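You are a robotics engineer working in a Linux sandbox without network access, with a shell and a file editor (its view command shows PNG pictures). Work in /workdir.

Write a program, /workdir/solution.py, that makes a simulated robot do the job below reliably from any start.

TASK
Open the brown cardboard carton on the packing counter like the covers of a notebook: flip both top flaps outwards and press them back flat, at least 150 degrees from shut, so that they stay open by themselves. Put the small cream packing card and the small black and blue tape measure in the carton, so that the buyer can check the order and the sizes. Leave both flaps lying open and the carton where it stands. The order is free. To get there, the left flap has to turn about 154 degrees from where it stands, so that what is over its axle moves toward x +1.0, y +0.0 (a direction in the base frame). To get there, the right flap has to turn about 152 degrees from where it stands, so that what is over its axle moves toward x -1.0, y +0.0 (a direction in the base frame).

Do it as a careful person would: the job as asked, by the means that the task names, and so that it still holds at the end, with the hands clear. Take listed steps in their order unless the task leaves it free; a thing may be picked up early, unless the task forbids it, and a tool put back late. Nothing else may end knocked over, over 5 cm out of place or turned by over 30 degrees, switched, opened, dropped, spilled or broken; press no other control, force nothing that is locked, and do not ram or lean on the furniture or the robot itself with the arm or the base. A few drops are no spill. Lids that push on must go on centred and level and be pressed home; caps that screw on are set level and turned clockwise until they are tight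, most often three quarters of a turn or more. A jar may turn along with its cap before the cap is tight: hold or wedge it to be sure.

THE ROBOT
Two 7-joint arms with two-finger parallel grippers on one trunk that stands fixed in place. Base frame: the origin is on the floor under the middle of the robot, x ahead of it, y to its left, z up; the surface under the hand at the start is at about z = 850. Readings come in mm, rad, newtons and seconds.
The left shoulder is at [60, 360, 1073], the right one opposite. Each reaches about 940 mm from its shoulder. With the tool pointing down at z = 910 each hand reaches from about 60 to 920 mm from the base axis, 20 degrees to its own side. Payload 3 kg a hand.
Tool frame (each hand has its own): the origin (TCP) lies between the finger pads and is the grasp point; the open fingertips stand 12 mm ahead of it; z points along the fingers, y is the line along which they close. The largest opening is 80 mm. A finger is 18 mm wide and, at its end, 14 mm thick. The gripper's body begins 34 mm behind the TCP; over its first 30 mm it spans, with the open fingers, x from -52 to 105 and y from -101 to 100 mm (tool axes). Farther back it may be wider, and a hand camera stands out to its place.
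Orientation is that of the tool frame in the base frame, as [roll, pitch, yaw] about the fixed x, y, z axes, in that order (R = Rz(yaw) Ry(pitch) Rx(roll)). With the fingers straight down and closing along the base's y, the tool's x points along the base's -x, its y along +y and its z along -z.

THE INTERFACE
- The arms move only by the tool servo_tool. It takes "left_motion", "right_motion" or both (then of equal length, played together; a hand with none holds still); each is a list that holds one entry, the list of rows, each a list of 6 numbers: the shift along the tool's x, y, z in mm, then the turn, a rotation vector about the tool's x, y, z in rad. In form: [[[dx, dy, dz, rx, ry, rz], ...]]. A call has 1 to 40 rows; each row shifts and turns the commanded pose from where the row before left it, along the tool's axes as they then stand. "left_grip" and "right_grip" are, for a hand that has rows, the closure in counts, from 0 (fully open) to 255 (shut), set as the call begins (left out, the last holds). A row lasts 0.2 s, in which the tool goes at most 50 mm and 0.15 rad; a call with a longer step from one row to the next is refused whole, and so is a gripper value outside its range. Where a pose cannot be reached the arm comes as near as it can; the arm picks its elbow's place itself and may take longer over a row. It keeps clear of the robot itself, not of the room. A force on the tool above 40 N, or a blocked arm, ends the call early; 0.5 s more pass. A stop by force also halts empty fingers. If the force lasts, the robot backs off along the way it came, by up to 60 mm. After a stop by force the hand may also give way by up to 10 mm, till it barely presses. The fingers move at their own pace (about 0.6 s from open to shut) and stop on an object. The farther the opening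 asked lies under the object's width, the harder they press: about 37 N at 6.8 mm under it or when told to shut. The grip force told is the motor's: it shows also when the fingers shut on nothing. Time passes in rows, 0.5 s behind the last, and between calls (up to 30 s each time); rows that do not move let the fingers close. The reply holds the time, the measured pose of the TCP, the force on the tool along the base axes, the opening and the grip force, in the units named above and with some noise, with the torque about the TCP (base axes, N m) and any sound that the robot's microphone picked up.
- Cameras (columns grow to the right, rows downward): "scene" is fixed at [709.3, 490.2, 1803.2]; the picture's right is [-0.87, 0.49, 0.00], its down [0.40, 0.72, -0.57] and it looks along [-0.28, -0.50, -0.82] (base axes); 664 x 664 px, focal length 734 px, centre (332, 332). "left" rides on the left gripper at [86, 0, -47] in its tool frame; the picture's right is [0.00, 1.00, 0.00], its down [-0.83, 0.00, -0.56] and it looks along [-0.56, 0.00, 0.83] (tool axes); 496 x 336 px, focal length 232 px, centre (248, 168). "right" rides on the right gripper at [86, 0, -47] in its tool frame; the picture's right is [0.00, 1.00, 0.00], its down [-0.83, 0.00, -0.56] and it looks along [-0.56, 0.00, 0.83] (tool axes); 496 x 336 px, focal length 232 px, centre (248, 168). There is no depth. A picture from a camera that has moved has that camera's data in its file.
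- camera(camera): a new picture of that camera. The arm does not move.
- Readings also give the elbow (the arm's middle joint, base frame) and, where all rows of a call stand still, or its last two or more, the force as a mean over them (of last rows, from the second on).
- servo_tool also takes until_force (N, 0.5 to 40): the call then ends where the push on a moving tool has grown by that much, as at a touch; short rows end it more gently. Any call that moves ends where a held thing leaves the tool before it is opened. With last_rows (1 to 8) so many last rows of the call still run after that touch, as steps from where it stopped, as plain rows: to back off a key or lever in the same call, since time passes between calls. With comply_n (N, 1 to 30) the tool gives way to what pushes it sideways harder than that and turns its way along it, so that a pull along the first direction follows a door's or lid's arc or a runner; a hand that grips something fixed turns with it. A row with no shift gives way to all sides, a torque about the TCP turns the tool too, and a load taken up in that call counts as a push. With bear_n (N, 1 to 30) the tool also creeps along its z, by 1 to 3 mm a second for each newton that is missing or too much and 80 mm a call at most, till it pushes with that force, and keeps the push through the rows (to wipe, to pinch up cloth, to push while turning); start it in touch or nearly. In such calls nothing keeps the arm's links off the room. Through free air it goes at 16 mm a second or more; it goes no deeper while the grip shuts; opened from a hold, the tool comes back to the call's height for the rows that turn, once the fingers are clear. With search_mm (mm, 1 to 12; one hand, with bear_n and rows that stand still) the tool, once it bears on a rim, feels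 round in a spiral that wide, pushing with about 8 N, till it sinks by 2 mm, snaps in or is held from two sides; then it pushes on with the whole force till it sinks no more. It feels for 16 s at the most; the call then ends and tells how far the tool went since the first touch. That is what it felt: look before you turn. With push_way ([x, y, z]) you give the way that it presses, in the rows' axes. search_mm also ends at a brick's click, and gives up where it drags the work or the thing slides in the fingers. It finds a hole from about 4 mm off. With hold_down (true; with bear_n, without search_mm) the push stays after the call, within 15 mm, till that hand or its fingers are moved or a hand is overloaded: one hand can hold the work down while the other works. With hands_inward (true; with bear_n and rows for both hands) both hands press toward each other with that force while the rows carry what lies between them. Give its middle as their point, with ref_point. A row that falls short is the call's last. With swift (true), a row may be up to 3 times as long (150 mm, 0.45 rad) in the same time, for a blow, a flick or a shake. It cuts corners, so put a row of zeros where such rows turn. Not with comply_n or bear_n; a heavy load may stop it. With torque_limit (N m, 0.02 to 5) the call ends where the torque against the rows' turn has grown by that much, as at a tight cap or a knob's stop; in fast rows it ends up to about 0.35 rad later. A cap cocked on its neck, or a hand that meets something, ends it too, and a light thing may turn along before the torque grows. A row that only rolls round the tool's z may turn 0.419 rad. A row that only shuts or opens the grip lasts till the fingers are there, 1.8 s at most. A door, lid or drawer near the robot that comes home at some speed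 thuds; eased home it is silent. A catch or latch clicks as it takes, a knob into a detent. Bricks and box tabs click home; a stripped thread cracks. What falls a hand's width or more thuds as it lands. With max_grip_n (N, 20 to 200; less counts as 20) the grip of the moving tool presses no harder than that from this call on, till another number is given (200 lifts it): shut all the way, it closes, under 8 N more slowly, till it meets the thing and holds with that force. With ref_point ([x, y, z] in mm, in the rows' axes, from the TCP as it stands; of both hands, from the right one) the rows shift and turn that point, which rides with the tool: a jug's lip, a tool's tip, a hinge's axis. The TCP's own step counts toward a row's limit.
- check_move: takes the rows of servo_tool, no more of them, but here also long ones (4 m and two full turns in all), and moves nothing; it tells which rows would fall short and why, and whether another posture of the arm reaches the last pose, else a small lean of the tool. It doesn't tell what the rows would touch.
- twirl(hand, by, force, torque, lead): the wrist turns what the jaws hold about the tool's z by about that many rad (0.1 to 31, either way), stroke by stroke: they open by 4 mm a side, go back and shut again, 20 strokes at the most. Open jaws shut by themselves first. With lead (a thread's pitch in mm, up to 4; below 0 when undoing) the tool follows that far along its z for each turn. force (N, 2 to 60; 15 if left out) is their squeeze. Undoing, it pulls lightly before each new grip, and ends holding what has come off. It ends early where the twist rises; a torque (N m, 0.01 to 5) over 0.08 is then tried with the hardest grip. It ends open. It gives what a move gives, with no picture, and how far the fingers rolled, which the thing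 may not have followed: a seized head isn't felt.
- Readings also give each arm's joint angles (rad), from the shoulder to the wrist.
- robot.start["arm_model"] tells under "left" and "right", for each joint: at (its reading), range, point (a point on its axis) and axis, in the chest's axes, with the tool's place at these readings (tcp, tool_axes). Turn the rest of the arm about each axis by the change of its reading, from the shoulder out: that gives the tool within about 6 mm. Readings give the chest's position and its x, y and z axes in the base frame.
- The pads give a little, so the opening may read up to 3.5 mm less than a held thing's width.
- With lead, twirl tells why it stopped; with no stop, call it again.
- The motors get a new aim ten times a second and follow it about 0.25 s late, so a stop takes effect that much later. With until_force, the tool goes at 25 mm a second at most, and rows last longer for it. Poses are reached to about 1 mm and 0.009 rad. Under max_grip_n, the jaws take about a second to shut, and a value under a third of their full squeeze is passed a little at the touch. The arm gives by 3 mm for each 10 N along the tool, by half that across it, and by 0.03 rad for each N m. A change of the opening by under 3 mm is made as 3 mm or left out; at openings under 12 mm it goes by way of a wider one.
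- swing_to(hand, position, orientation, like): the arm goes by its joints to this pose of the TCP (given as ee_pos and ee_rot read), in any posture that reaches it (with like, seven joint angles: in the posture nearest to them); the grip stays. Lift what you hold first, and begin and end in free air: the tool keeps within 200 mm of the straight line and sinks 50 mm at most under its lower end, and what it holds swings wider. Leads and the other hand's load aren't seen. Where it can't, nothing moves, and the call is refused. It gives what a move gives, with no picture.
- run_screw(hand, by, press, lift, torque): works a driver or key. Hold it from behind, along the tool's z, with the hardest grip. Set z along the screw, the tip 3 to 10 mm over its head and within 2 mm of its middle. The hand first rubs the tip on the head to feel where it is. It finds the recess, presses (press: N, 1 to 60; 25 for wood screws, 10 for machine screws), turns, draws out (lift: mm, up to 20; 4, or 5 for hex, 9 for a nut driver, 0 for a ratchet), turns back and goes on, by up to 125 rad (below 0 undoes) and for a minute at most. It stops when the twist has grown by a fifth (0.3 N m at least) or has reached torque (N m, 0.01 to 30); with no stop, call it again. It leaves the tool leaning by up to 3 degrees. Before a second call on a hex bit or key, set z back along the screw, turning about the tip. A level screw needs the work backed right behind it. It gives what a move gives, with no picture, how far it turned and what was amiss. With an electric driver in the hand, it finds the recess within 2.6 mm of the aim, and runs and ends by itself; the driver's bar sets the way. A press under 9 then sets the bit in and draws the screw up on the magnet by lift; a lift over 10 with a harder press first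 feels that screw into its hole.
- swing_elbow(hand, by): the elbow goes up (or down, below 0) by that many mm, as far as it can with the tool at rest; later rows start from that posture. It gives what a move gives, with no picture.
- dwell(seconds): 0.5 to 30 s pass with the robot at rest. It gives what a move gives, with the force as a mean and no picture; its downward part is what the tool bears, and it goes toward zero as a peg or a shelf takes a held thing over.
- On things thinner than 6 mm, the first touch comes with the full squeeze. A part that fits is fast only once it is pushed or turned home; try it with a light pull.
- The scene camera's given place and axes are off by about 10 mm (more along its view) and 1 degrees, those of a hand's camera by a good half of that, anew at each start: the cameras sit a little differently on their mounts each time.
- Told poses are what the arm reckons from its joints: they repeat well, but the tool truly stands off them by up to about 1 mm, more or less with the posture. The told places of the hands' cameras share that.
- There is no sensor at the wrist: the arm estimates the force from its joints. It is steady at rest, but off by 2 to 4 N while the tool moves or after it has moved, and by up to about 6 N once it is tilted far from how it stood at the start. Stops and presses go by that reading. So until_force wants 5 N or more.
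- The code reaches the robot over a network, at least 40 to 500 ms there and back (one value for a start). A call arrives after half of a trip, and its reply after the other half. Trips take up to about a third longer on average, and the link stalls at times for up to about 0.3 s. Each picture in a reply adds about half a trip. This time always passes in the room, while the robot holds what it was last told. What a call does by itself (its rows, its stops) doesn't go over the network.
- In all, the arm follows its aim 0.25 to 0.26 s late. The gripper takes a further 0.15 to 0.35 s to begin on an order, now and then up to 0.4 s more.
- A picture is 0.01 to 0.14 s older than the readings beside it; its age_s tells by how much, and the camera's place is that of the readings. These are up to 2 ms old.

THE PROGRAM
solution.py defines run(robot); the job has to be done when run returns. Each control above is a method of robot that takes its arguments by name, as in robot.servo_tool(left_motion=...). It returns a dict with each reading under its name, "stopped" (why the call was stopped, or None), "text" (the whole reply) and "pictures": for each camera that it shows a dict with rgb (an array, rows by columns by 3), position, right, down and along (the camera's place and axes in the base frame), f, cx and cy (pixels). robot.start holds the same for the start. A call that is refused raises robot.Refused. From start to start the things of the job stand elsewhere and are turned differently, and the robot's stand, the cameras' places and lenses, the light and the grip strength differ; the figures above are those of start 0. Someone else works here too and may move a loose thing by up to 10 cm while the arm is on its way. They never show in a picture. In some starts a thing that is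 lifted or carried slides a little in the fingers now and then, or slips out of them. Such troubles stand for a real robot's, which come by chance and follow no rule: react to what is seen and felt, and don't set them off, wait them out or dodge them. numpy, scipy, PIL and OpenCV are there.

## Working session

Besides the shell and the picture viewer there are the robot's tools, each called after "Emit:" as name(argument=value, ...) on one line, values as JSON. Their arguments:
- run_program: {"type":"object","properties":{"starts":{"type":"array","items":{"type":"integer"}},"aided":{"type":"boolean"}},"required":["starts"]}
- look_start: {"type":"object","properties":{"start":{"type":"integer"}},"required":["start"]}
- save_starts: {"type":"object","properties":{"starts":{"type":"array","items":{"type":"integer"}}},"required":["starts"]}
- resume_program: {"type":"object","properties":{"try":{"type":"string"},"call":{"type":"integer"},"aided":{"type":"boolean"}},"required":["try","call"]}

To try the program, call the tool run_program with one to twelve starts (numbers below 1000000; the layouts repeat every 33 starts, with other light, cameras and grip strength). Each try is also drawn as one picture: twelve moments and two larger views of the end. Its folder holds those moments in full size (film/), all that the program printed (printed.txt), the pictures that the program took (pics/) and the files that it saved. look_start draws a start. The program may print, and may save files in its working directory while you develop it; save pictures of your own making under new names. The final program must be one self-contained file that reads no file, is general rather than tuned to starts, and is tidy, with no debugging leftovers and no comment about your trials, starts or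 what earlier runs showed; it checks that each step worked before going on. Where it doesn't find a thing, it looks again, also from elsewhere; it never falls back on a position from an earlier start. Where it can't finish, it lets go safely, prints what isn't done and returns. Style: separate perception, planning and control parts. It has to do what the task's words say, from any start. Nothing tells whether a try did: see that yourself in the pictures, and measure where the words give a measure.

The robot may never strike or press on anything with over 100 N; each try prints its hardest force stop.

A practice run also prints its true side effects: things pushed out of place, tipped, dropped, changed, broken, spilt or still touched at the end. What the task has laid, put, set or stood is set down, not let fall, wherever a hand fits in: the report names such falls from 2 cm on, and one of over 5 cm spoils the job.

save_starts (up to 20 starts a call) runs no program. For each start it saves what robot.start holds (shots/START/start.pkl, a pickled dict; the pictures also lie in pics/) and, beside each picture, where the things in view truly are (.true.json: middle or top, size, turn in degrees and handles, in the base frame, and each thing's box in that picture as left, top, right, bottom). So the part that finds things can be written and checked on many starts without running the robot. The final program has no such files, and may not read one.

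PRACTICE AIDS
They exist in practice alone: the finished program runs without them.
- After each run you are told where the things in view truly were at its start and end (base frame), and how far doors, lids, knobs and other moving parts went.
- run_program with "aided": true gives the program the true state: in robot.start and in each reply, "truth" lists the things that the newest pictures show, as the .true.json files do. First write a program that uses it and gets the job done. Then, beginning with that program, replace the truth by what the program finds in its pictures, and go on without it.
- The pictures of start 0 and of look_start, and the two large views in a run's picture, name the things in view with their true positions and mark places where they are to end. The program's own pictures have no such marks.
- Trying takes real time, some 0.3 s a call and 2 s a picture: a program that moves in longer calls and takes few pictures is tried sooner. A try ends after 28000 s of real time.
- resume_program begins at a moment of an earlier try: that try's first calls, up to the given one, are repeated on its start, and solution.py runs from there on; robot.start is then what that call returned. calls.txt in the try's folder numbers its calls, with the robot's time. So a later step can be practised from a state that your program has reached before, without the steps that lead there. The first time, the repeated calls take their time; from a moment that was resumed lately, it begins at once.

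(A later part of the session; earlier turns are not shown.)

```bash
cd /workdir; cat dev/src/20_plan.py
```

```text
# ======================================================================================
# Planning
# ======================================================================================

WRIST_REACH = (205.0, 715.0)    # how near to its shoulder, and how far from it, an arm takes its wrist
WRIST_BEHIND, WRIST_ASIDE = 210.0, 88.0     # of the TCP and of the tool's axis
HOOK_LEAN, SWING_LEAN = deg(20), deg(45)    # of the fingers, as they hook a flap and as they swing it
OVERHANG = 31.0                 # of the card, over the counter's edge
SCOOP_SKEWS = deg([30, 40, 46, 50, -30, -40, -46])
SCOOP_TILT, LAY_TILT = deg(35), deg(60)
SCOOP_DEPTH, HELD_DEPTH = 12.0, 8.0     # of the TCP beyond the card's edge: aimed at, and once it is gripped
SCOOP_OFFSET = 26.0             # of the TCP from the card's middle, toward the wrist


class Plan(NamedTuple):
    """Legs of poses for one hand. The first leg is the one pose where it waits, clear of everything."""
    hand: str
    legs: list
    opening: float
    cost: float
    room: float
    goal: object = None

    @property
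    def start(self):
        return self.legs[0][0]

    @property
    def path(self):
        return [pose for leg in self.legs for pose in leg]


def leaning(way, lean):
    """Tool axes with the camera toward `way` and the fingers pointing down and, by `lean`, that way too."""
    return frame(way * np.sin(lean) - UP * np.cos(lean), way)


def tool_pose(point, axes, tool_point):
    """The pose that puts this point of the tool at that point of the room."""
    return Pose(point - axes @ np.array(tool_point, float), axes)


def camera_pose(position, target, yaw):
    """The pose from which the hand's camera looks at a spot of the counter, the picture's top toward `yaw`."""
    position = np.array(position, float)
    along = unit(at_height(target, TOP) - position)
    return tool_pose(position, frame(along, np.cross(-heading(yaw), along)) @ CAMERA_AXES.T, CAMERA_PLACE)


def watch_poses(x, y):
    """Where the hands wait, out of each other's way, and see a carton that stands at x, y."""
    return {hand: camera_pose((min(x - 130, 480), y + side * 370, 1340), (x + 30, y + side * 60), deg(180 - side * 55))
            for hand, side in zip(HANDS, (1, -1))}


def first_poses():
    return {"left": camera_pose((400, 170, 1340), (600, 140), np.pi),
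            "right": camera_pose((400, -360, 1330), (560, -290), np.pi)}


def survey_poses(x, y, number):
    """Pairs of poses that show the whole counter round a carton at x, y; each number gives other ones."""
    shift = number * np.array([-20.0, 45.0 * (-1) ** number, -10.0])
    table = (((530, 110, 120, 150, 155), (530, -430, 40, -370, 210)),
             ((540, 380, 120, 260, 205), (540, -150, 110, -170, 165)),
             ((380, 330, 60, 260, 175), (380, -170, 60, -120, 195)))
    return [{hand: camera_pose(np.array([place_x, y + place_y, 1325]) + shift, (x + aim_x, y + aim_y), deg(yaw))
             for hand, (place_x, place_y, aim_x, aim_y, yaw) in zip(HANDS, row)} for row in table] + [watch_poses(x, y)]


def spot_pose(spot, middle_y, number):
    """A pose for the hand on its side that shows a spot amid the picture; each number gives another one."""
    place = np.array([np.clip(spot[0], 400, 520), spot[1], 1290]) + 80 * heading(number * deg(120))
    return {"left" if spot[1] > middle_y else "right": camera_pose(place, spot, np.pi)}


def hand_boxes(opening):
    """The hand as boxes in its tool frame, each as its low and its high corner: the body, and the fingers."""
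    body = [((-20, -100, -100), (20, 100, -34)), ((-32, -60, -110), (32, 60, -65)),
            ((-54, -17, -89), (-20, 17, -53)), ((20, -10, -90), (76, 10, -62)), ((76, -15, -85), (113, 15, -45)),
            ((-78, 12, -168), (-12, 78, -102)), ((-45, -45, -160), (45, 45, -100)), ((-55, -55, -310), (55, 55, -160))]
    finger = np.array([((-9, 0, -6), (9, 15, TIP)), ((-9, 3, -14), (9, 21, -6)), ((-11, 8, -34), (11, 26, -14))])
    finger = finger + [0, opening / 2, 0]
    return np.array(body, float), np.concatenate([finger, np.sort(finger * [1, -1, 1], axis=1)])


def obstacles(scene, carton=True, tape=True):
    parts = [scene.clutter]
    if carton:
        parts.append(scene.carton.points())
    if tape and scene.known("tape"):
        parts.append(scene.tape.hull())
    return np.concatenate(parts)


def clearance(scene, points, path, opening, load=None):
    """The least distance along a path, up to 40 mm, of the hand and its load from the points and the furniture."""
    body, fingers = hand_boxes(opening)
    boxes = np.concatenate([body, fingers] + ([[(load.min(0), load.max(0))]] if load is not None else []))
    corners = np.concatenate([list(itertools.product(*box.T)) for box in body])
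    least = 40.0
    for pose in path[:1] + in_steps(path, 25.0, 0.2):
        local = pose.local(points)
        local = local[np.all((local > boxes[:, 0].min(0) - least) & (local < boxes[:, 1].max(0) + least), axis=1)]
        gaps = np.maximum(boxes[:, :1] - local, local - boxes[:, 1:])
        distances = np.linalg.norm(np.maximum(gaps, 0), axis=2) + np.minimum(gaps.max(2), 0)
        x, _, z = (pose.position + corners @ pose.axes.T).T
        counter = np.maximum(scene.edge - x, z - TOP)
        handles = np.maximum(scene.edge - HANDLE_DEPTH - x, z - HANDLE_TOP)
        least = min(distances.min(initial=least), counter.min(), handles.min(), scene.wall - x.max())
        if least < 0:
            break
    return least


def arch(start, goal, least_height, long_way):
    """The way from one pose to another that crosses at this height at least, turning the short or the long way."""
    begin, end = (at_height(pose.position, max(pose.position[2], least_height)) for pose in (start, goal))
    twist = start.turn_to(goal)
    roll = -np.sign(twist[2]) * 2 * np.pi * long_way * UP
    return [Pose(begin + part * (end - begin), start.axes @ turn(part * twist) @ turn(part * roll))
            for part in np.linspace(0, 1, 5)] + [goal]


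def routes(scene, start, goal, opening, load=None):
    """The lowest ways to a pose that clear whatever lies between."""
    if start.distance(goal) < 40:
        yield [goal]
        return
    points = obstacles(scene)
    needed = min(25.0, *(clearance(scene, points, [pose], opening, load) - 2 for pose in (start, goal)))
    for long_way in (False, True):
        for rise in (0, 40, 90, 150, 220, 300):
            route = arch(start, goal, min(start.position[2], goal.position[2]) + rise, long_way)
            if clearance(scene, points, [start] + route, opening, load) >= needed:
                yield route
                break


def wrist_distance(pose, shoulder):
    x, y, z = pose.local(shoulder)
    return np.hypot(z + WRIST_BEHIND, np.hypot(x, y) - WRIST_ASIDE)


def twist_from_rest(pose, shoulder):
    """About how far the last joint stands from the middle of its range, for a tool that points down."""
    x, y, _ = pose.position - shoulder
    twist = np.arctan2(-pose.axes[1, 0], -pose.axes[0, 0]) - np.arctan2(y, x) - np.pi / 4
    return abs((twist + np.pi) % (2 * np.pi) - np.pi)


def price(scene, plan):
    """A plan's own cost, raised for an arm near the end of its reach and for little room."""
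    if plan.room <= 0:
        return np.inf
    reach = [wrist_distance(pose, scene.shoulders[plan.hand]) for pose in plan.path]
    beyond = max(WRIST_REACH[0] - min(reach), max(reach) - WRIST_REACH[1])
    strain = 1.5 * max(0, beyond + 40) + 20 * max(0, beyond)
    return plan.cost + strain + 3 * max(0, 20 - plan.room) + 30 * max(0, 6 - plan.room)


def best_price(scene, plans):
    return min([3000.0] + [price(scene, plan) for plan in plans])


def ranked(scene, plans, hands_at):
    """The plans that leave room for the hand, the most promising first."""
    return sorted((plan for plan in plans if plan.room > 0),
                  key=lambda plan: price(scene, plan) + 0.05 * hands_at[plan.hand].distance(plan.start))


def flap_legs(carton, side, offset):
    """Wait above a flap's free edge, dip beside it, hook under it, swing it over, press it flat, and leave.

    The poses are those of the shut fingertips' leading edge, out from the hinge and up. Once the flap
    is hooked, that edge keeps to the flap's own circle till the flap is steep enough to slide on it.
    """
    way, angle = side * carton.across, max(carton.angle(side), deg(1))

    def pose(out, up, lean):
        point = carton.point(side * HALF_WIDTH, offset, HINGE + up) + out * way
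        return tool_pose(point, leaning(way, lean), (FINGER_HALF_WIDTH, 0, TIP))

    def polar(radius, bearing):
        return np.array([-radius * np.cos(bearing), radius * np.sin(bearing)])

    if angle < deg(30):
        out, underside = polar(FLAP_WIDTH, angle) - [0, BOARD / 2]
        heel = 2 * FINGER_HALF_WIDTH * np.sin(HOOK_LEAN)
        beside_flap = carton.angle(-side) < deg(30)
        up = max(underside - 8, BOARD / 2 + heel) if beside_flap else SHIRTS - HINGE + heel
        dip, hook = (out - 9, up), (out + (underside - up) * np.tan(HOOK_LEAN) + 3, up)
    else:
        dip, hook = polar(FLAP_WIDTH + 8, angle - deg(20)), polar(80, angle - deg(20))
    radius, first = np.hypot(*hook), np.arctan2(hook[1], -hook[0])
    turned = np.array([part for part in (3, 6, 10, 15, 20, 26, *range(35, 170, 12)) if first + deg(part) < deg(153)])
    radii = np.minimum(radius, np.interp(turned, (0, 10, 25, 45, 90), (radius, radius - 0.5, radius - 4, radius - 12, 80)))
    leans = np.interp(turned, (0, 30), (HOOK_LEAN, SWING_LEAN))
    swing = [pose(*polar(r, first + deg(part)), lean) for r, part, lean in zip(radii, turned, leans)]
    down, flat = pose(*dip, HOOK_LEAN), pose(75, 29, SWING_LEAN)
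    return [[pose(dip[0], dip[1] + 125, deg(30))], [down.shifted(35 * UP)], [down], [pose(*hook, HOOK_LEAN)],
            swing, [flat], [flat.shifted(90 * UP)]]


def flap_plans(scene, side):
    points = obstacles(scene, carton=False)
    for offset in (0, -35, 35, -70, 70, -105, 105):
        legs = flap_legs(scene.carton, side, offset)
        room = clearance(scene, points, [pose for leg in legs for pose in leg], SHUT)
        for hand in HANDS:
            yield Plan(hand, legs, SHUT, 0.3 * abs(offset) + 30 * twist_from_rest(legs[0][0], scene.shoulders[hand]), room)


def tape_grasps(scene):
    """Wait above the tape measure, and come down with the fingers on both sides of it."""
    tape, points = scene.tape, obstacles(scene, tape=False)
    if tape.upright:
        grips = [(0, TAPE_THICKNESS, height, 2.0 * (height - 46)) for height in (46, 52, 58, 63)] + [(1, TAPE_LENGTH, 41, 90)]
    else:
        grips = [(0, TAPE_HEIGHT, 17, 0), (1, TAPE_LENGTH, 17, 40)]
    for (quarter, width, height, cost), half, lean in itertools.product(grips, (0, 1), deg([0, 20, -20, 35, 50])):
        axes = leaning(heading(tape.yaw + quarter * np.pi / 2 + half * np.pi), lean)
        grasp, opening = Pose(at_height(tape.middle, tape.level + height), axes), min(WIDE, width + 22)
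        legs = [[grasp.shifted(-75 * axes[:, 2])], [grasp]]
        room = clearance(scene, points, [legs[0][0], grasp], opening)
        for hand in HANDS:
            yield Plan(hand, legs, opening, cost + 60 * abs(lean) + 15 * twist_from_rest(grasp, scene.shoulders[hand]), room)


def tape_places(scene, pick, tape):
    """Stand the tape measure on the shirts in a corner of the carton, where it does not hinder what is left to do."""
    carton, points, grasp = scene.carton, obstacles(scene), pick.legs[1][0]
    for side, end in itertools.product((-1, 1), (-1, 1)):
        if carton.angle(side) < deg(120):
            continue
        plans = []
        for quarter in range(4):
            depth = (TAPE_THICKNESS if tape.upright else TAPE_HEIGHT, TAPE_LENGTH)[quarter % 2]
            x, y, _ = carton.point(side * 56, end * (SHIRTS_HALF_LENGTH - 18 - depth / 2), 0)
            goal = replace(tape, x=x, y=y, yaw=carton.yaw + quarter * np.pi / 2, level=SHIRTS)
            down = grasp.carried(tape, goal)
            legs = [[down.shifted(45 * UP)], [down], [down.shifted(-70 * down.axes[:, 2])]]
            cost = 0.2 * grasp.distance(down) + 15 * twist_from_rest(down, scene.shoulders[pick.hand])
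            room = clearance(scene, points, [legs[0][0], down], pick.opening)
            plans.append(Plan(pick.hand, legs, pick.opening, cost, room, goal))
        after = replace(scene, tape=plans[1].goal, unseen=set())
        extra = 200 * (scene.packed("card") and scene.card.gaps(after.tape.hull()).min() < 10)
        if carton.angle(-side) < FLAP_OPEN:
            extra += best_price(after, flap_plans(after, -side))
        yield from (plan._replace(cost=plan.cost + extra) for plan in plans)


def tape_picks(scene):
    """The grasps, each dearer by what it then costs its hand to put the tape measure in."""
    grasps, lifted = list(tape_grasps(scene)), replace(scene, unseen=scene.unseen | {"tape"})
    for hand in HANDS:
        own = [grasp for grasp in grasps if grasp.hand == hand]
        extra = best_price(lifted, tape_places(lifted, min(own, key=partial(price, scene)), scene.tape))
        yield from (grasp._replace(cost=grasp.cost + extra) for grasp in own)


def flaps_before_tape(scene, sides):
    """Which of these flaps to open before the tape measure is taken, and in what order.

    An open flap may cover it on the counter; in the carton it may be in the way of opening the other.
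    """
    def total(order):
        state, cost = scene, 0.0
        for side in order:
            cost += best_price(state, flap_plans(state, side))
            state = replace(state, carton=state.carton.with_angle(side, FLAP_FLAT))
            cost += max(0, 180 - np.linalg.norm((patch(state.carton.flap(side)) - scene.tape.middle)[:, :2], axis=1).min())
        return cost + best_price(state, tape_picks(state))

    return min((order for count in range(len(sides) // 2, 3) for order in itertools.permutations(sides, count)), key=total)


def card_track(scene, goal):
    """The places through which to slide the card to its goal, and the room that it has on that way."""
    card, points = scene.card, np.concatenate([obstacles(scene), scene.marks])
    points = points[(points[:, 2] < TOP + 40) & (card.gaps(points) > 4) & (card.gaps(points) < 400)]

    def room(track):
        return min(replace(b, x=x, y=y).gaps(points).min(initial=30.0) for a, b in zip([card] + track, track)
                   for x, y in np.linspace((a.x, a.y), (b.x, b.y), 12)[1:])

    halfway = (card.x + goal.x) / 2
    tracks = [[goal], [replace(goal, x=card.x), goal], [replace(goal, x=halfway, y=card.y), goal]]
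    return max(((track, room(track)) for track in tracks), key=lambda way: min(way[1], 12))


def card_strokes(scene, goal, hand):
    """Press on the far part of the card with both open fingers, and draw it toward its goal."""
    card, points = scene.card, obstacles(scene)
    goal = replace(goal, yaw=card.yaw + np.clip(goal.yaw - card.yaw, -deg(45), deg(45)))
    if abs(card.yaw) > deg(12):
        goal = replace(goal, x=max(goal.x, scene.edge + 55))
    track, _ = card_track(scene, goal)
    for lean, back in itertools.product(deg([30, 15, 0, -15]), (24, 10)):
        way, edge = heading(card.yaw), (-np.sign(lean) * FINGER_HALF_WIDTH, 0, TIP)
        touch = tool_pose(card.middle + back * way + 4 * UP, leaning(-way, lean), edge)
        slide = [touch.carried(card, place) for place in track]
        legs = [[touch.shifted(100 * UP)], [touch], slide, [slide[-1].shifted(100 * UP)]]
        room = clearance(scene, points, [legs[0][0], touch] + slide, WIDE)
        yield Plan(hand, legs, WIDE, 60 * abs(lean - deg(30)) + 2 * (24 - back), room, goal)


def card_grip(yaw, skew, tilt):
    """Tool axes for a card that slopes down by `tilt` toward `yaw`; also its directions down the slope and along it."""
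    along = heading(yaw + np.pi / 2)
    slope = turn(tilt * along)
    axes = slope @ frame(heading(yaw + skew), heading(yaw + skew + np.sign(skew) * np.pi / 2))
    return axes, slope @ heading(yaw), along


def card_scoops(scene, card, hands=HANDS):
    """Bring the lower finger under the card's overhang, lift it a little, and (once gripped) take it over the counter.

    The hand comes from the side where there is no room for it between the counter and the shoulder.
    """
    points, inward = obstacles(scene), heading(card.yaw)
    for skew, (rise, far) in itertools.product(SCOOP_SKEWS, ((90, 100), (150, 70))):
        axes, slope, along = card_grip(card.yaw, skew, SCOOP_TILT)
        aside = -np.sign(skew) * along
        rim = card.middle - CARD_WIDTH / 2 * inward + SCOOP_OFFSET * aside
        touch = Pose(rim + WIDE / 2 * np.cross(slope, along) + SCOOP_DEPTH * slope, axes)
        under, back = touch.shifted(-7 * UP), 15 * aside - 34 * inward
        legs = [[under.shifted(back + 70 * UP + 15 * aside)], [under.shifted(back), under], [touch.shifted(14 * UP)],
                [touch.shifted(z * UP + x * inward) for z, x in ((30, 6), (rise - 20, 30), (rise, far))]]
        room = min(clearance(scene, points, legs[0] + legs[1] + legs[2], WIDE),
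                   clearance(scene, points, legs[2] + legs[3], SHUT, held_card(skew)))
        for hand in hands:
            yield Plan(hand, legs, WIDE, 200 * (hand == "left") + 20 * (skew < 0) + 0.3 * rise, room, (card, skew))


def card_stations(scene):
    """Places along the counter's edge to which the card can be slid, and from which it can be scooped up."""
    for shift in np.arange(-216, 217, 18):
        goal = Card(scene.edge + CARD_WIDTH / 2 - OVERHANG, scene.card.y + shift, 0.0, TOP)
        _, room = card_track(scene, goal)
        for plan in card_scoops(scene, goal) if room > -15 else ():
            yield plan._replace(cost=plan.cost + 0.2 * abs(shift) + 3 * max(0, 15 - room) + 30 * max(0, 3 - room))


def held_card(skew):
    """Where the card's corners are in the tool frame, once it is scooped up."""
    axes, slope, along = card_grip(0.0, skew, 0.0)
    middle = (CARD_WIDTH / 2 - HELD_DEPTH) * slope + np.sign(skew) * SCOOP_OFFSET * along
    return rectangle(middle, CARD_WIDTH / 2 * slope, CARD_LENGTH / 2 * along) @ axes


def card_places(scene, hand, skew):
    """Stand the card's far edge on the shirts; once the fingers are open, let it down and draw them out."""
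    carton, points = scene.carton, obstacles(scene)
    for yaw, across, along in itertools.product(deg(np.arange(0, 360, 15)), (0, -25, 25), (0, -35, 35, -65, 65)):
        goal = Card(*carton.point(across, along, 0)[:2], carton.yaw + yaw, SHIRTS)
        margin = np.min([SHIRTS_HALF_WIDTH, SHIRTS_HALF_LENGTH] - np.abs(carton.local(goal.hull())))
        apart = np.linalg.norm((patch(goal.hull())[:, None] - scene.tape.hull())[..., :2], axis=2).min() if scene.tape else 40
        if margin < 10 or apart < 20:
            continue
        axes, slope, sideways = card_grip(goal.yaw, skew, LAY_TILT)
        foot = goal.middle + CARD_WIDTH / 2 * heading(goal.yaw) - np.sign(skew) * SCOOP_OFFSET * sideways
        down = Pose(foot - (CARD_WIDTH - HELD_DEPTH) * slope, axes)
        low = down.shifted(-11 * UP - 5 * heading(goal.yaw))
        out = low.shifted(-24 * heading(goal.yaw))
        legs = [[down.shifted(70 * UP)], [down], [low, out], [out.shifted(110 * UP)]]
        room = clearance(scene, points, [legs[0][0], down, low, out, legs[3][0]], WIDE)
        pointing = np.arctan2(axes[1, 2], axes[0, 2])
        cost = 80 * abs(pointing - deg(35 if hand == "right" else -35)) + 2 * max(0, 30 - margin) + 2 * max(0, 40 - apart)
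        yield Plan(hand, legs, WIDE, cost, room, replace(goal, yaw=folded(goal.yaw)))
```

```bash
cd /workdir; cat dev/src/30_control.py dev/src/40_job.py
```

```text
# ======================================================================================
# Control
# ======================================================================================

FAST, SLOW, GENTLE = 40.0, 15.0, 5.0    # mm a row
GUARD = 12.0                            # N; a push that ends a move near things


def rows_along(path, step, angle):
    poses = path[:1] + in_steps(path, step, angle)
    return [[float(value) for value in (*a.local(b.position), *a.turn_to(b))] for a, b in zip(poses, poses[1:])]


def grip_counts(opening):
    return int(round(255 * (1 - opening / WIDE)))


class Arms:
    """The two arms and their cameras."""

    def __init__(self, robot):
        self.robot, self.state = robot, robot.start
        self.lenses = {hand: Lens() for hand in HANDS}
        chest = np.array(robot.start["chest position"])
        self.shoulders = {hand: chest + robot.start["arm_model"][hand]["point"][0] for hand in HANDS}

    def pose(self, hand):
        return Pose(np.array(self.state[hand + "_ee_pos"], float),
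                    Rotation.from_euler("xyz", self.state[hand + "_ee_rot"]).as_matrix())

    def opening(self, hand):
        return float(self.state[hand + "_gripper_width"])

    def view(self, hand, reply):
        return View(reply["pictures"][hand], hand, self.opening(hand), self.lenses[hand])

    def look(self, hand):
        return self.view(hand, self.robot.camera(camera=hand))

    def can_follow(self, hand, path):
        rows = rows_along([self.pose(hand)] + path, 1000.0, 2.0)
        try:
            return "would fall short" not in self.robot.check_move(**{hand + "_motion": [rows]})["text"]
        except self.robot.Refused:
            return False

    def servo(self, **arguments):
        """One call of the servo; gives why it was stopped, or None."""
        try:
            self.state = self.robot.servo_tool(**arguments)
        except self.robot.Refused as refusal:
            raise Setback(f"a move was refused: {refusal}") from refusal
        if "left the tool" in (self.state["stopped"] or ""):
            raise Lost("it has slipped out of the fingers")
        return self.state["stopped"]

    def feel(self, hand, path, step, opening=None, **options):
        """Follow a path as far as the tool gets; gives why it was stopped, or None."""
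        rows = rows_along([self.pose(hand)] + path, step, 0.13)
        if opening is not None:
            options[hand + "_grip"] = grip_counts(opening)
        for first in range(0, len(rows), 40):
            stopped = self.servo(**{hand + "_motion": [rows[first:first + 40]]}, **options)
            if stopped:
                return stopped
        return None

    def move(self, hand, path, step=FAST, opening=None, **options):
        stopped = self.feel(hand, path, step, opening, **options)
        if stopped or self.pose(hand).distance(path[-1]) > 15:
            raise Setback(stopped or f"the {hand} hand fell short")

    def move_both(self, goals):
        """Take both hands, with shut fingers, straight to poses in free air, as near as they get."""
        rows = {hand: rows_along([self.pose(hand), goal], FAST, 0.13)[:40] for hand, goal in goals.items()}
        count = max(len(part) for part in rows.values())
        self.servo(**{hand + "_motion": [part + [[0.0] * 6] * (count - len(part))] for hand, part in rows.items()},
                   **{hand + "_grip": grip_counts(SHUT) for hand in goals})

    def swing(self, hand, goal):
        try:
            self.state = self.robot.swing_to(hand=hand, position=goal.position.tolist(),
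                                             orientation=Rotation.from_matrix(goal.axes).as_euler("xyz").tolist())
        except self.robot.Refused as refusal:
            raise Setback(f"a swing was refused: {refusal}") from refusal

    def grip(self, hand, opening):
        self.servo(**{hand + "_motion": [[[0.0] * 6] * 3], hand + "_grip": grip_counts(opening)})

    def drag(self, hand, start, path, force):
        """From `start`, just above a surface: press down on it, and keep pressing along a path."""
        push = {"bear_n": force, "push_way": (-UP @ start.axes).tolist()}
        stopped = self.servo(**{hand + "_motion": [[[0.0] * 6] * 6]}, **push)
        sunk = (self.pose(hand).position - start.position) * UP
        if stopped or abs(sunk[2]) > 12:
            raise Setback(stopped or "the fingers did not bear on the card")
        self.move(hand, [pose.shifted(sunk) for pose in path], 8.0, **push)

    def set_down(self, hand, goal):
        """Lower what the hand holds till it touches, which is expected at `goal`."""
        self.move(hand, [goal.shifted(18 * UP)], SLOW)
        for _ in range(4):
            before = self.pose(hand).position[2]
            self.feel(hand, [goal.shifted(-6 * UP)], 2.0, until_force=6)
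            height = self.pose(hand).position[2]
            if height < goal.position[2] + 2 or height > before - 1.5:
                return


# ======================================================================================
# The job
# ======================================================================================

TRIES = 4           # of a step, before the other steps get their turn; it gets as many again after them
SEARCHES = 12       # rounds of pictures, in all, for things that have got out of sight
SAME_PLACE = 9.0    # mm


class Job:
    def __init__(self, robot):
        self.arms, self.scene, self.tries = Arms(robot), None, Counter()
        self.doubted = []           # places where a look from close by has missed a thing
        self.tape_set_down = False

    def do(self):
        self.survey()
        while steps := [step for step in self.steps_left() if self.tries[step[0]] < 2 * TRIES]:
            name, action = min(steps, key=lambda step: self.tries[step[0]] // TRIES)
            self.tries[name] += 1
            try:
                action()
            except Setback as setback:
                print(f"{name}: {setback}")
            self.stand_back()
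            self.take_stock()
            if "carton" in self.scene.unseen:
                raise Setback("the carton is not in sight")

    def steps_left(self):
        """What is still to do, in the order to do it: names and actions."""
        scene, carton = self.scene, self.scene.carton
        tape_out = not (scene.packed("tape") and self.tape_set_down)
        sides = [side for side in (1, -1) if carton.angle(side) < FLAP_OPEN]
        first = [side for side in sides if carton.angle(side) > deg(30)]
        if sides and not first:
            first = list(flaps_before_tape(scene, sides)) if tape_out and scene.known("tape") else sides[:1]
        steps = [(f"open the {'far' if side > 0 else 'near'} flap", partial(self.open_flap, side))
                 for side in first + [side for side in sides if side not in first]]
        if tape_out:
            steps.insert(len(first), ("put the tape measure in", self.put_tape))
        if not scene.packed("card"):
            steps.append(("put the card in", self.put_card))
        return steps

    # ---- Looking

    def views_from(self, stations):
        views = []
        for goals in stations:
            self.arms.move_both(goals)
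            views += [self.arms.look(hand) for hand in goals]
        return views

    def survey(self):
        views = [self.arms.view(hand, self.arms.state) for hand in HANDS] + self.views_from([first_poses()])
        for number in range(3):
            patches = brown_patches(views)
            middle = np.mean([self.arms.pose(hand).position for hand in HANDS], axis=0) + 150 * AHEAD
            views = views[:4] + self.views_from(survey_poses(*(patches[0] if patches else middle)[:2], number))
            self.arms.lenses = calibrate(views)
            counter, carton = find_counter(views), find_carton(views)
            if counter and carton:
                scene = self.scene = Scene(*counter, carton, self.arms.shoulders, {"tape", "card"})
                self.recognise(views, ("tape", "card"))
                self.search()
                scene.clutter = columns_under(foreign(find_clutter(views, *counter), scene))
                scene.marks = foreign(find_marks([view.without(carton.hulls()) for view in views], *counter), scene)
                return
        raise Setback("the carton and the counter were not found")

    def recognise(self, views, names):
        for name in names:
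            if thing := FINDERS[name](views, self.scene, getattr(self.scene, name)):
                setattr(self.scene, name, thing)
                self.scene.unseen.discard(name)

    def search(self):
        """Look from other places, as long as a thing is unseen."""
        scene = self.scene
        for _ in range(3):
            if scene.unseen and self.tries["search"] < SEARCHES:
                self.tries["search"] += 1
                names, number = [name for name in FINDERS if name in scene.unseen], self.tries["search"] % 3
                guesses = [thing.middle for name in names if (thing := getattr(scene, name))]
                stations = [spot_pose(guess, scene.carton.y, number) for guess in guesses]
                self.recognise(self.views_from(stations + survey_poses(scene.carton.x, scene.carton.y, number)), names)

    def take_stock(self):
        self.scene.unseen.add("carton")
        self.recognise([self.arms.look(hand) for hand in HANDS], FINDERS)
        self.search()

    def see(self, hand, name, tolerance=np.inf):
        """What this hand's camera shows of a thing, which has to be within a tolerance of its known place.

        From close by it may be hidden. So where it is missed, but then seen again from afar, that holds.
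        """
        known = getattr(self.scene, name)
        seen = FINDERS[name]([self.arms.look(hand)], self.scene, known)
        if seen and np.linalg.norm(seen.middle - known.middle) < tolerance:
            return seen
        if any(np.linalg.norm(place - known.middle) < SAME_PLACE for place in self.doubted):
            return known
        self.doubted.append(known.middle)
        self.scene.unseen.add(name)
        raise Setback(f"the {name} is not where it was")

    # ---- Getting about

    def choose(self, plans, load=None):
        """The best of these plans that the arm can follow, and the way to its start."""
        arms = self.arms
        for plan in ranked(self.scene, plans, {hand: arms.pose(hand) for hand in HANDS})[:30]:
            opening = plan.opening if load is None else arms.opening(plan.hand)
            for route in routes(self.scene, arms.pose(plan.hand), plan.start, opening, load):
                if arms.can_follow(plan.hand, route + plan.path[1:]):
                    return plan, route
        raise Setback("there is no room for the hand, or no arm reaches")

    def approach(self, name, plans):
        """Go to the start of the best plan and look from there, till what is seen leaves the plan as it is."""
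        if name in self.scene.unseen:
            raise Setback(f"the {name} is not in sight")
        plan, route = self.choose(plans())
        for _ in range(4):
            hand = plan.hand
            self.arms.move(hand, route, opening=plan.opening)
            setattr(self.scene, name, self.see(hand, name))
            plan, route = self.choose(plan for plan in plans() if plan.hand == hand)
            if self.arms.pose(hand).distance(plan.start) < 25:
                break
        self.arms.move(hand, route, SLOW, plan.opening)
        return plan

    def stand_back(self):
        """Take both hands up and aside, to where they watch the carton."""
        arms = self.arms
        for hand, goal in watch_poses(self.scene.carton.x, self.scene.carton.y).items():
            for _ in range(3):
                if arms.pose(hand).distance(goal) < 40:
                    break
                try:
                    if arms.pose(hand).position[2] < 1000:
                        self.back_out(hand)
                    ways = routes(self.scene, arms.pose(hand), goal, arms.opening(hand))
                    route = next((way for way in ways if arms.can_follow(hand, way)), None)
                    if route:
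                        arms.move(hand, route)
                    else:
                        arms.move(hand, [arms.pose(hand).shifted(max(0, 1200 - arms.pose(hand).position[2]) * UP)])
                        arms.swing(hand, goal)
                except Setback as setback:
                    print(f"stand back: {setback}")
            if arms.opening(hand) > 5:
                arms.grip(hand, SHUT)

    def back_out(self, hand):
        pose = self.arms.pose(hand)
        clear = pose.shifted(-20 * pose.axes[:, 2])
        self.arms.move(hand, [clear, clear.shifted(60 * UP)], SLOW)

    @contextmanager
    def gripping(self, pick):
        """Shut the fingers; if what follows goes wrong, set their load down where it was taken from."""
        arms, hand, origin = self.arms, pick.hand, self.arms.pose(pick.hand)
        try:
            arms.grip(hand, SHUT)
            yield
        except Lost:
            raise
        except Setback:
            if arms.pose(hand).distance(origin) > 6:
                above = origin.shifted(60 * UP)
                arms.move(hand, next(routes(self.scene, arms.pose(hand), above, WIDE), [above]))
                arms.set_down(hand, origin)
            arms.grip(hand, pick.opening)
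            raise

    # ---- The steps

    def open_flap(self, side):
        plan = self.approach("carton", partial(flap_plans, self.scene, side))
        _, near, dip, hook, swing, flat, away = plan.legs
        arms, hand = self.arms, plan.hand
        arms.move(hand, near)
        arms.move(hand, dip, GENTLE, until_force=GUARD)
        arms.move(hand, hook, GENTLE)
        arms.move(hand, swing, 18.0)
        arms.move(hand, flat, GENTLE)
        self.scene.guess("carton", self.scene.carton.with_angle(side, FLAP_FLAT))
        arms.move(hand, away)

    def put_tape(self):
        scene, arms = self.scene, self.arms
        if max(scene.carton.angle(-1), scene.carton.angle(1)) < deg(120):
            raise Setback("the carton is shut")
        pick = self.approach("tape", partial(tape_picks, scene))
        hand, tape, grasp = pick.hand, scene.tape, pick.legs[1][0]
        arms.move(hand, [grasp], SLOW, until_force=GUARD)
        self.see(hand, "tape", SAME_PLACE)
        scene.guess("tape", tape)
        with self.gripping(pick):
            self.check_tape(hand)
            arms.move(hand, [grasp.shifted(12 * UP), pick.start], SLOW)
            place, route = self.choose(tape_places(scene, pick, tape), grasp.local(tape.hull()))
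            arms.move(hand, route, 30.0)
            self.check_tape(hand)
            scene.guess("tape", place.goal)
            arms.set_down(hand, place.legs[1][0])
            self.check_tape(hand)
        arms.grip(hand, pick.opening)
        self.tape_set_down = True
        arms.move(hand, place.legs[2], SLOW)

    def check_tape(self, hand):
        if self.arms.opening(hand) < TAPE_THICKNESS - 10:
            raise Lost("the tape measure is not in the fingers")

    def put_card(self):
        scene, arms = self.scene, self.arms
        if min(scene.carton.angle(-1), scene.carton.angle(1)) < deg(120):
            raise Setback("the carton is not open")
        pick = self.slide_card()
        hand, (card, skew) = pick.hand, pick.goal
        _, under, lift, away = pick.legs
        scene.guess("card", card)
        arms.move(hand, under, 8.0, until_force=GUARD)
        arms.move(hand, lift, GENTLE)
        with self.gripping(pick):
            arms.move(hand, away[:1], SLOW)
            if find_card([arms.look(hand)], scene, card):
                raise Lost("the card still lies on the counter")
            arms.move(hand, away[1:], 25.0)
            place, route = self.choose(card_places(scene, hand, skew), held_card(skew))
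            arms.move(hand, route, 30.0)
        scene.guess("card", place.goal)
        _, down, out, leave = place.legs
        arms.move(hand, [down[0].shifted(10 * UP)], SLOW)
        arms.feel(hand, [down[0].shifted(-5 * UP)], 1.0, until_force=5)
        arms.move(hand, [arms.pose(hand).shifted(2 * UP)], 1.0)
        arms.grip(hand, WIDE)
        arms.move(hand, out, GENTLE)
        arms.move(hand, leave)

    def slide_card(self):
        """Slide the card till it overhangs the counter's edge; gives the plan to scoop it up, begun."""
        scene, arms = self.scene, self.arms
        if not scene.known("card"):
            raise Setback("the card is not in sight")
        station, _ = self.choose(card_stations(scene))
        hand, goal = station.hand, station.goal[0]
        for _ in range(8):
            card = scene.card
            if -3 < card.x - goal.x < 4 and abs(card.y - goal.y) < 10 and abs(card.yaw) < deg(5):
                pick, route = self.choose(card_scoops(scene, card, [hand]))
                arms.move(hand, route, opening=WIDE)
                self.see(hand, "card", SAME_PLACE)
                return pick
            stroke = self.approach("card", partial(card_strokes, scene, goal, hand))
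            _, (touch,), slide, away = stroke.legs
            arms.move(hand, [touch.shifted(15 * UP)], 25.0)
            arms.move(hand, [touch], GENTLE)
            self.see(hand, "card", SAME_PLACE)
            scene.guess("card", stroke.goal)
            arms.drag(hand, touch, slide, 7.0)
            arms.move(hand, [slide[-1].shifted(6 * UP)] + away, 25.0)
            self.recognise([arms.look(hand)], ["card"])
            if not scene.known("card"):
                break
        raise Setback("the card did not come to the edge")


def run(robot):
    job = Job(robot)
    try:
        job.do()
    except Setback as setback:
        print(f"Stopped: {setback}")
    left = [name for name, _ in job.steps_left()] if job.scene else ["all of the job"]
    print("Not done: " + ", ".join(left) if left else "Done.")
```

```bash
cd /workdir; cat dev/xl.py; echo ------; cat dev/x1.py; echo ------; cat dev/debug.py; cat dev/ls.py; ls runs | tail -30
```

```text
np.set_printoptions(precision=1, suppress=True, linewidth=200)
def card(robot):
    r=robot.camera(camera='right'); t=r['truth']; t={x['name']:x for x in (t.get('things',t) if isinstance(t,dict) else t)}
    return t.get('packing card')
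def truth(robot,arms,tag):
    k=card(robot); h='right'
    print(tag,arms.pose(h).position,arms.state[h+'_ft_force'],arms.opening(h),k and (k['centre'],k['yaw'],k['tilt'],k['foot_top_z']))
def series(robot,arms,o,gap,depths,**opt):
    h='right'; p0=arms.pose(h); y=p0.axes[:,1]; s=unit(-UP+y*y[2]); n=y*np.sign(y[2])
    for d in depths:
        arms.move(h,[p0.shifted(s*((p0.position[2]-929)/-s[2]-(76-d)))],2.0,**opt)
        arms.grip(h,SHUT)
        arms.move(h,[arms.pose(h).shifted(gap*s/s[2])],2.0); a=card(robot); p=arms.pose(h); w=arms.opening(h)
        arms.grip(h,o); b=card(robot); m=np.array(b['centre'])-a['centre']
        print('w',w,'d %.0f'%(38-(a['centre']-p.position)@s),a['foot_top_z'],'-> n %.0f s %.0f side %.0f'%(m@n,m@s,m@np.cross(n,s)),'yaw',b['yaw']-a['yaw'],b['tilt'],b['foot_top_z'])
        if b['tilt']<20 or abs(m@n)>0.5*o or b['foot_top_z'][0]<928 or b['foot_top_z'][0]>931: break
def series2(robot,arms,o,gap,level,n):
    h='right'; y=arms.pose(h).axes[:,1]; s=unit(-UP+y*y[2]); nn=y*np.sign(y[2])
    for i in range(n):
        k=card(robot); arms.move(h,[arms.pose(h).shifted((level+gap-k['foot_top_z'][0])*UP)],3.0); a=card(robot); p=arms.pose(h); w=arms.opening(h)
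        arms.grip(h,o); b=card(robot); m=np.array(b['centre'])-a['centre']
        print('w',w,'d %.0f'%(38-(a['centre']-p.position)@s),a['foot_top_z'],'-> n %.0f s %.0f side %.0f'%(m@nn,m@s,m@np.cross(nn,s)),'yaw',b['yaw']-a['yaw'],b['tilt'],b['foot_top_z'])
        if b['tilt']<20 or abs(b['foot_top_z'][0]-level)>1: break
        arms.move(h,[p.shifted(s*(m@s))],2.0)
        arms.grip(h,SHUT)
def series3(robot,arms,o,gap,spots,level=929):
    h='right'; p0=arms.pose(h); y=p0.axes[:,1]; s=unit(-UP+y*y[2]); nn=y*np.sign(y[2])
    for sp in spots:
        arms.move(h,[p0.shifted(np.array([*sp,0.]))],10.0)
        k=card(robot); arms.move(h,[arms.pose(h).shifted((level+gap-k['foot_top_z'][0])*UP)],3.0); a=card(robot); p=arms.pose(h); w=arms.opening(h)
        arms.grip(h,o); b=card(robot); m=np.array(b['centre'])-a['centre']
        print(sp,'w',w,'d %.0f'%(38-(a['centre']-p.position)@s),a['foot_top_z'],'-> n %.0f s %.0f side %.0f'%(m@nn,m@s,m@np.cross(nn,s)),'yaw',b['yaw']-a['yaw'],b['tilt'],b['foot_top_z'])
        if b['tilt']<15 or abs(b['foot_top_z'][0]-level)>2: break
        arms.move(h,[p.shifted(s*(m@s))],2.0)
        arms.grip(h,SHUT)
        arms.move(h,[arms.pose(h).shifted(10*UP)],5.0)
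------
import os
def run(robot):
    arms=Arms(robot); h='right'
    arms.move(h,[arms.pose(h).shifted(-3*UP)],2.0); truth(robot,arms,'before')
    arms.grip(h,14); truth(robot,arms,14)
    arms.grip(h,30); truth(robot,arms,30)
------


# ---- dev only
import time as _time, os as _os
np.set_printoptions(precision=1, suppress=True, linewidth=200)
_LOG=open('log.txt','w'); _TR={}; _N=Counter()
def _log(*a): print(*a,file=_LOG,flush=True)
class _Robot:
    def __init__(s,r): s.r=r; s.start=r.start; s.Refused=r.Refused; s.note(r.start); s.t=0
    def note(s,rep):
        t=rep.get('truth')
        if t:
            for x in (t.get('things',t) if isinstance(t,dict) else t): _TR[x['name']]=x
    def __getattr__(s,name):
        def call(**k):
            _N['all']+=1; rep=getattr(s.r,name)(**k); s.note(rep); _N[name]+=1
            if name=='check_move':
                if 'fall short' in rep['text']: _log('      check',rep['text'].split('(',1)[-1][:90].replace('\n',' '))
            elif name!='camera':
                hs=[h for h in HANDS if h+'_motion' in k or k.get('hand')==h]
                if len(hs)==1:
                    h=hs[0]; _log('      #%d %5.1f %s'%(_N['all'],rep['time'],h[0]),len(k.get(h+'_motion',[[]])[0]),np.array(rep[h+'_ee_pos']),'F',rep[h+'_ft_force'],'w',rep[h+'_gripper_width'],'q',np.array(rep[h+'_joint angles']),'ez',rep[h+'_elbow'][2],(rep['stopped'] or '')[:110],*[x for x in rep if 'sound' in x and rep[x]])
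            return rep
        return call
def _T(k):
    r=[t for n,t in _TR.items() if k in n]; return r[0] if r else None
import pickle as _pk, dataclasses as _dc
_REC=[]
_view=Arms.view
def _v(self,hand,reply):
    v=_view(self,hand,reply); v.tag=(_N['camera'],hand,self.opening(hand)); v.arms=self; return v
Arms.view=_v
def _plain(x):
    if _dc.is_dataclass(x): return (type(x).__name__,{f.name:_plain(getattr(x,f.name)) for f in _dc.fields(x)})
    return x
def _rec(name,views,a,r):
    _REC.append(dict(fn=name,views=[v.tag+tuple(v.arms.lenses[v.hand]) for v in views],args=[_plain(x) for x in a],res=_plain(r),truth=copy.deepcopy(_TR)))
def _wrap(name):
    f=globals()[name]
    def g(views,*a):
        t0=_time.time(); r=f(views,*a); s=''; _rec(name,views,a,r)
        if r and name=='find_carton':
            s=np.array([r.x,r.y,*np.degrees([r.yaw,r.plus_angle,r.minus_angle])]); t=_T('carton')
            if t: s=f"{s} err {np.array([r.x-t['centre'][0],r.y-t['centre'][1],np.degrees(folded(r.yaw-deg(t['yaw'])))])} true {_T('left flap')['now']} {_T('right flap')['now']}"
        elif r:
            t=_T('packing card' if name=='find_card' else 'tape measure'); s=f"{r.middle} {np.degrees(r.yaw):.0f} {getattr(r,'upright','')}"
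            if t: s+=f" err {np.array([*(r.middle-t['centre']),np.degrees(folded(r.yaw-deg(t['yaw']+90*(name=='find_card'))))])}"
        _log('   ','[%d]'%(len(_REC)-1),name,len(views),s or None,'%.1fs'%(_time.time()-t0)); return r
    globals()[name]=g
for _n in ('find_carton','find_card','find_tape'): _wrap(_n)
FINDERS.update(tape=find_tape,card=find_card)
_choose=Job.choose
def _c(self,plans,load=None):
    t0=_time.time(); p,r=_choose(self,plans,load); _log('    plan',p.hand,p.start.position,'z',np.round(p.start.axes[:,2],2).tolist(),'cost %.0f room %.0f open %.0f'%(p.cost,p.room,p.opening),'%.1fs'%(_time.time()-t0)); return p,r
Job.choose=_c
for _n in ('open_flap','put_tape','put_card','take_stock'):
    def _mk(n,f):
        def g(self,*a):
            _log(n,*a)
            try: return f(self,*a)
            except Setback as e: _log('  SETBACK',e); raise
        return g
    setattr(Job,_n,_mk(_n,getattr(Job,_n)))
_grip=Arms.grip
def _g(self,hand,opening):
    def show(tag):
        rep=self.robot.r.camera(camera='scene'); self.robot.note(rep); _N['camera']+=1; k=_T('packing card'); _log('    card',tag,k['centre'],k['tilt'],k['foot_top_z'])
    card=opening==WIDE and _TR and self.opening(hand)<5
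    if card: show('before')
    _grip(self,hand,opening)
    if card: show('after')
Arms.grip=_g
_run=run
def run(robot):
    t0=_time.time()
    try: _run(_Robot(robot))
    finally: _pk.dump(_REC,open('rec.pkl','wb'))
    _log('END',dict(_N),'%.0fs'%(_time.time()-t0))
import sys,glob,re
for n in sys.argv[1:]:
  for d in sorted(glob.glob('/workdir/runs/'+n+'*')):
    print('==',d.split('/')[-1]); chk=0
    for l in open(d+'/log.txt'):
        l=l.rstrip()
        if l.startswith('      check'): chk+=1; continue
        if l.startswith('      #'): continue
        m=re.search(r'(find_\w+) .*err \[(.*?)\]',l)
        if m:
            e=[abs(float(x)) for x in m[2].split()]
            bad=max(e[:2])>(3.5 if 'tape' not in l else 5) or e[-1]>(8 if 'tape' in l else 3)
            t=re.search(r'\[([^\[]*)\] err .* true (\S+) (\S+)',l)
            if t:
                a=sorted(map(float,t[1].split()[-2:])); b=sorted(map(float,t.groups()[1:])); bad|=max(abs(a[0]-b[0]),abs(a[1]-b[1]))>4
            if not bad: continue
        if l.startswith('take_stock'): continue
        if l.startswith('    plan'):
            c=float(re.search(r'cost (\S+)',l)[1]); r=float(re.search(r'room (\S+)',l)[1])
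            if not chk and r>=10 and c<150: continue
        print(re.sub(r' +',' ',l)[:150],f'<{chk} checks failed>' if chk else ''); chk=0
021_start2
021_start23
021_start25
021_start29
021_start4
021_start6
022_start4
023_start4
024_start10
024_start11
024_start12
024_start23
024_start25
024_start3
024_start4
024_start5
024_start7
024_start9
025_start12
026_start12
027_start12
028_start9
029_start9
030_start12
031_start12
032_start12
033_start12
034_start12
035_start12
036_start12
```

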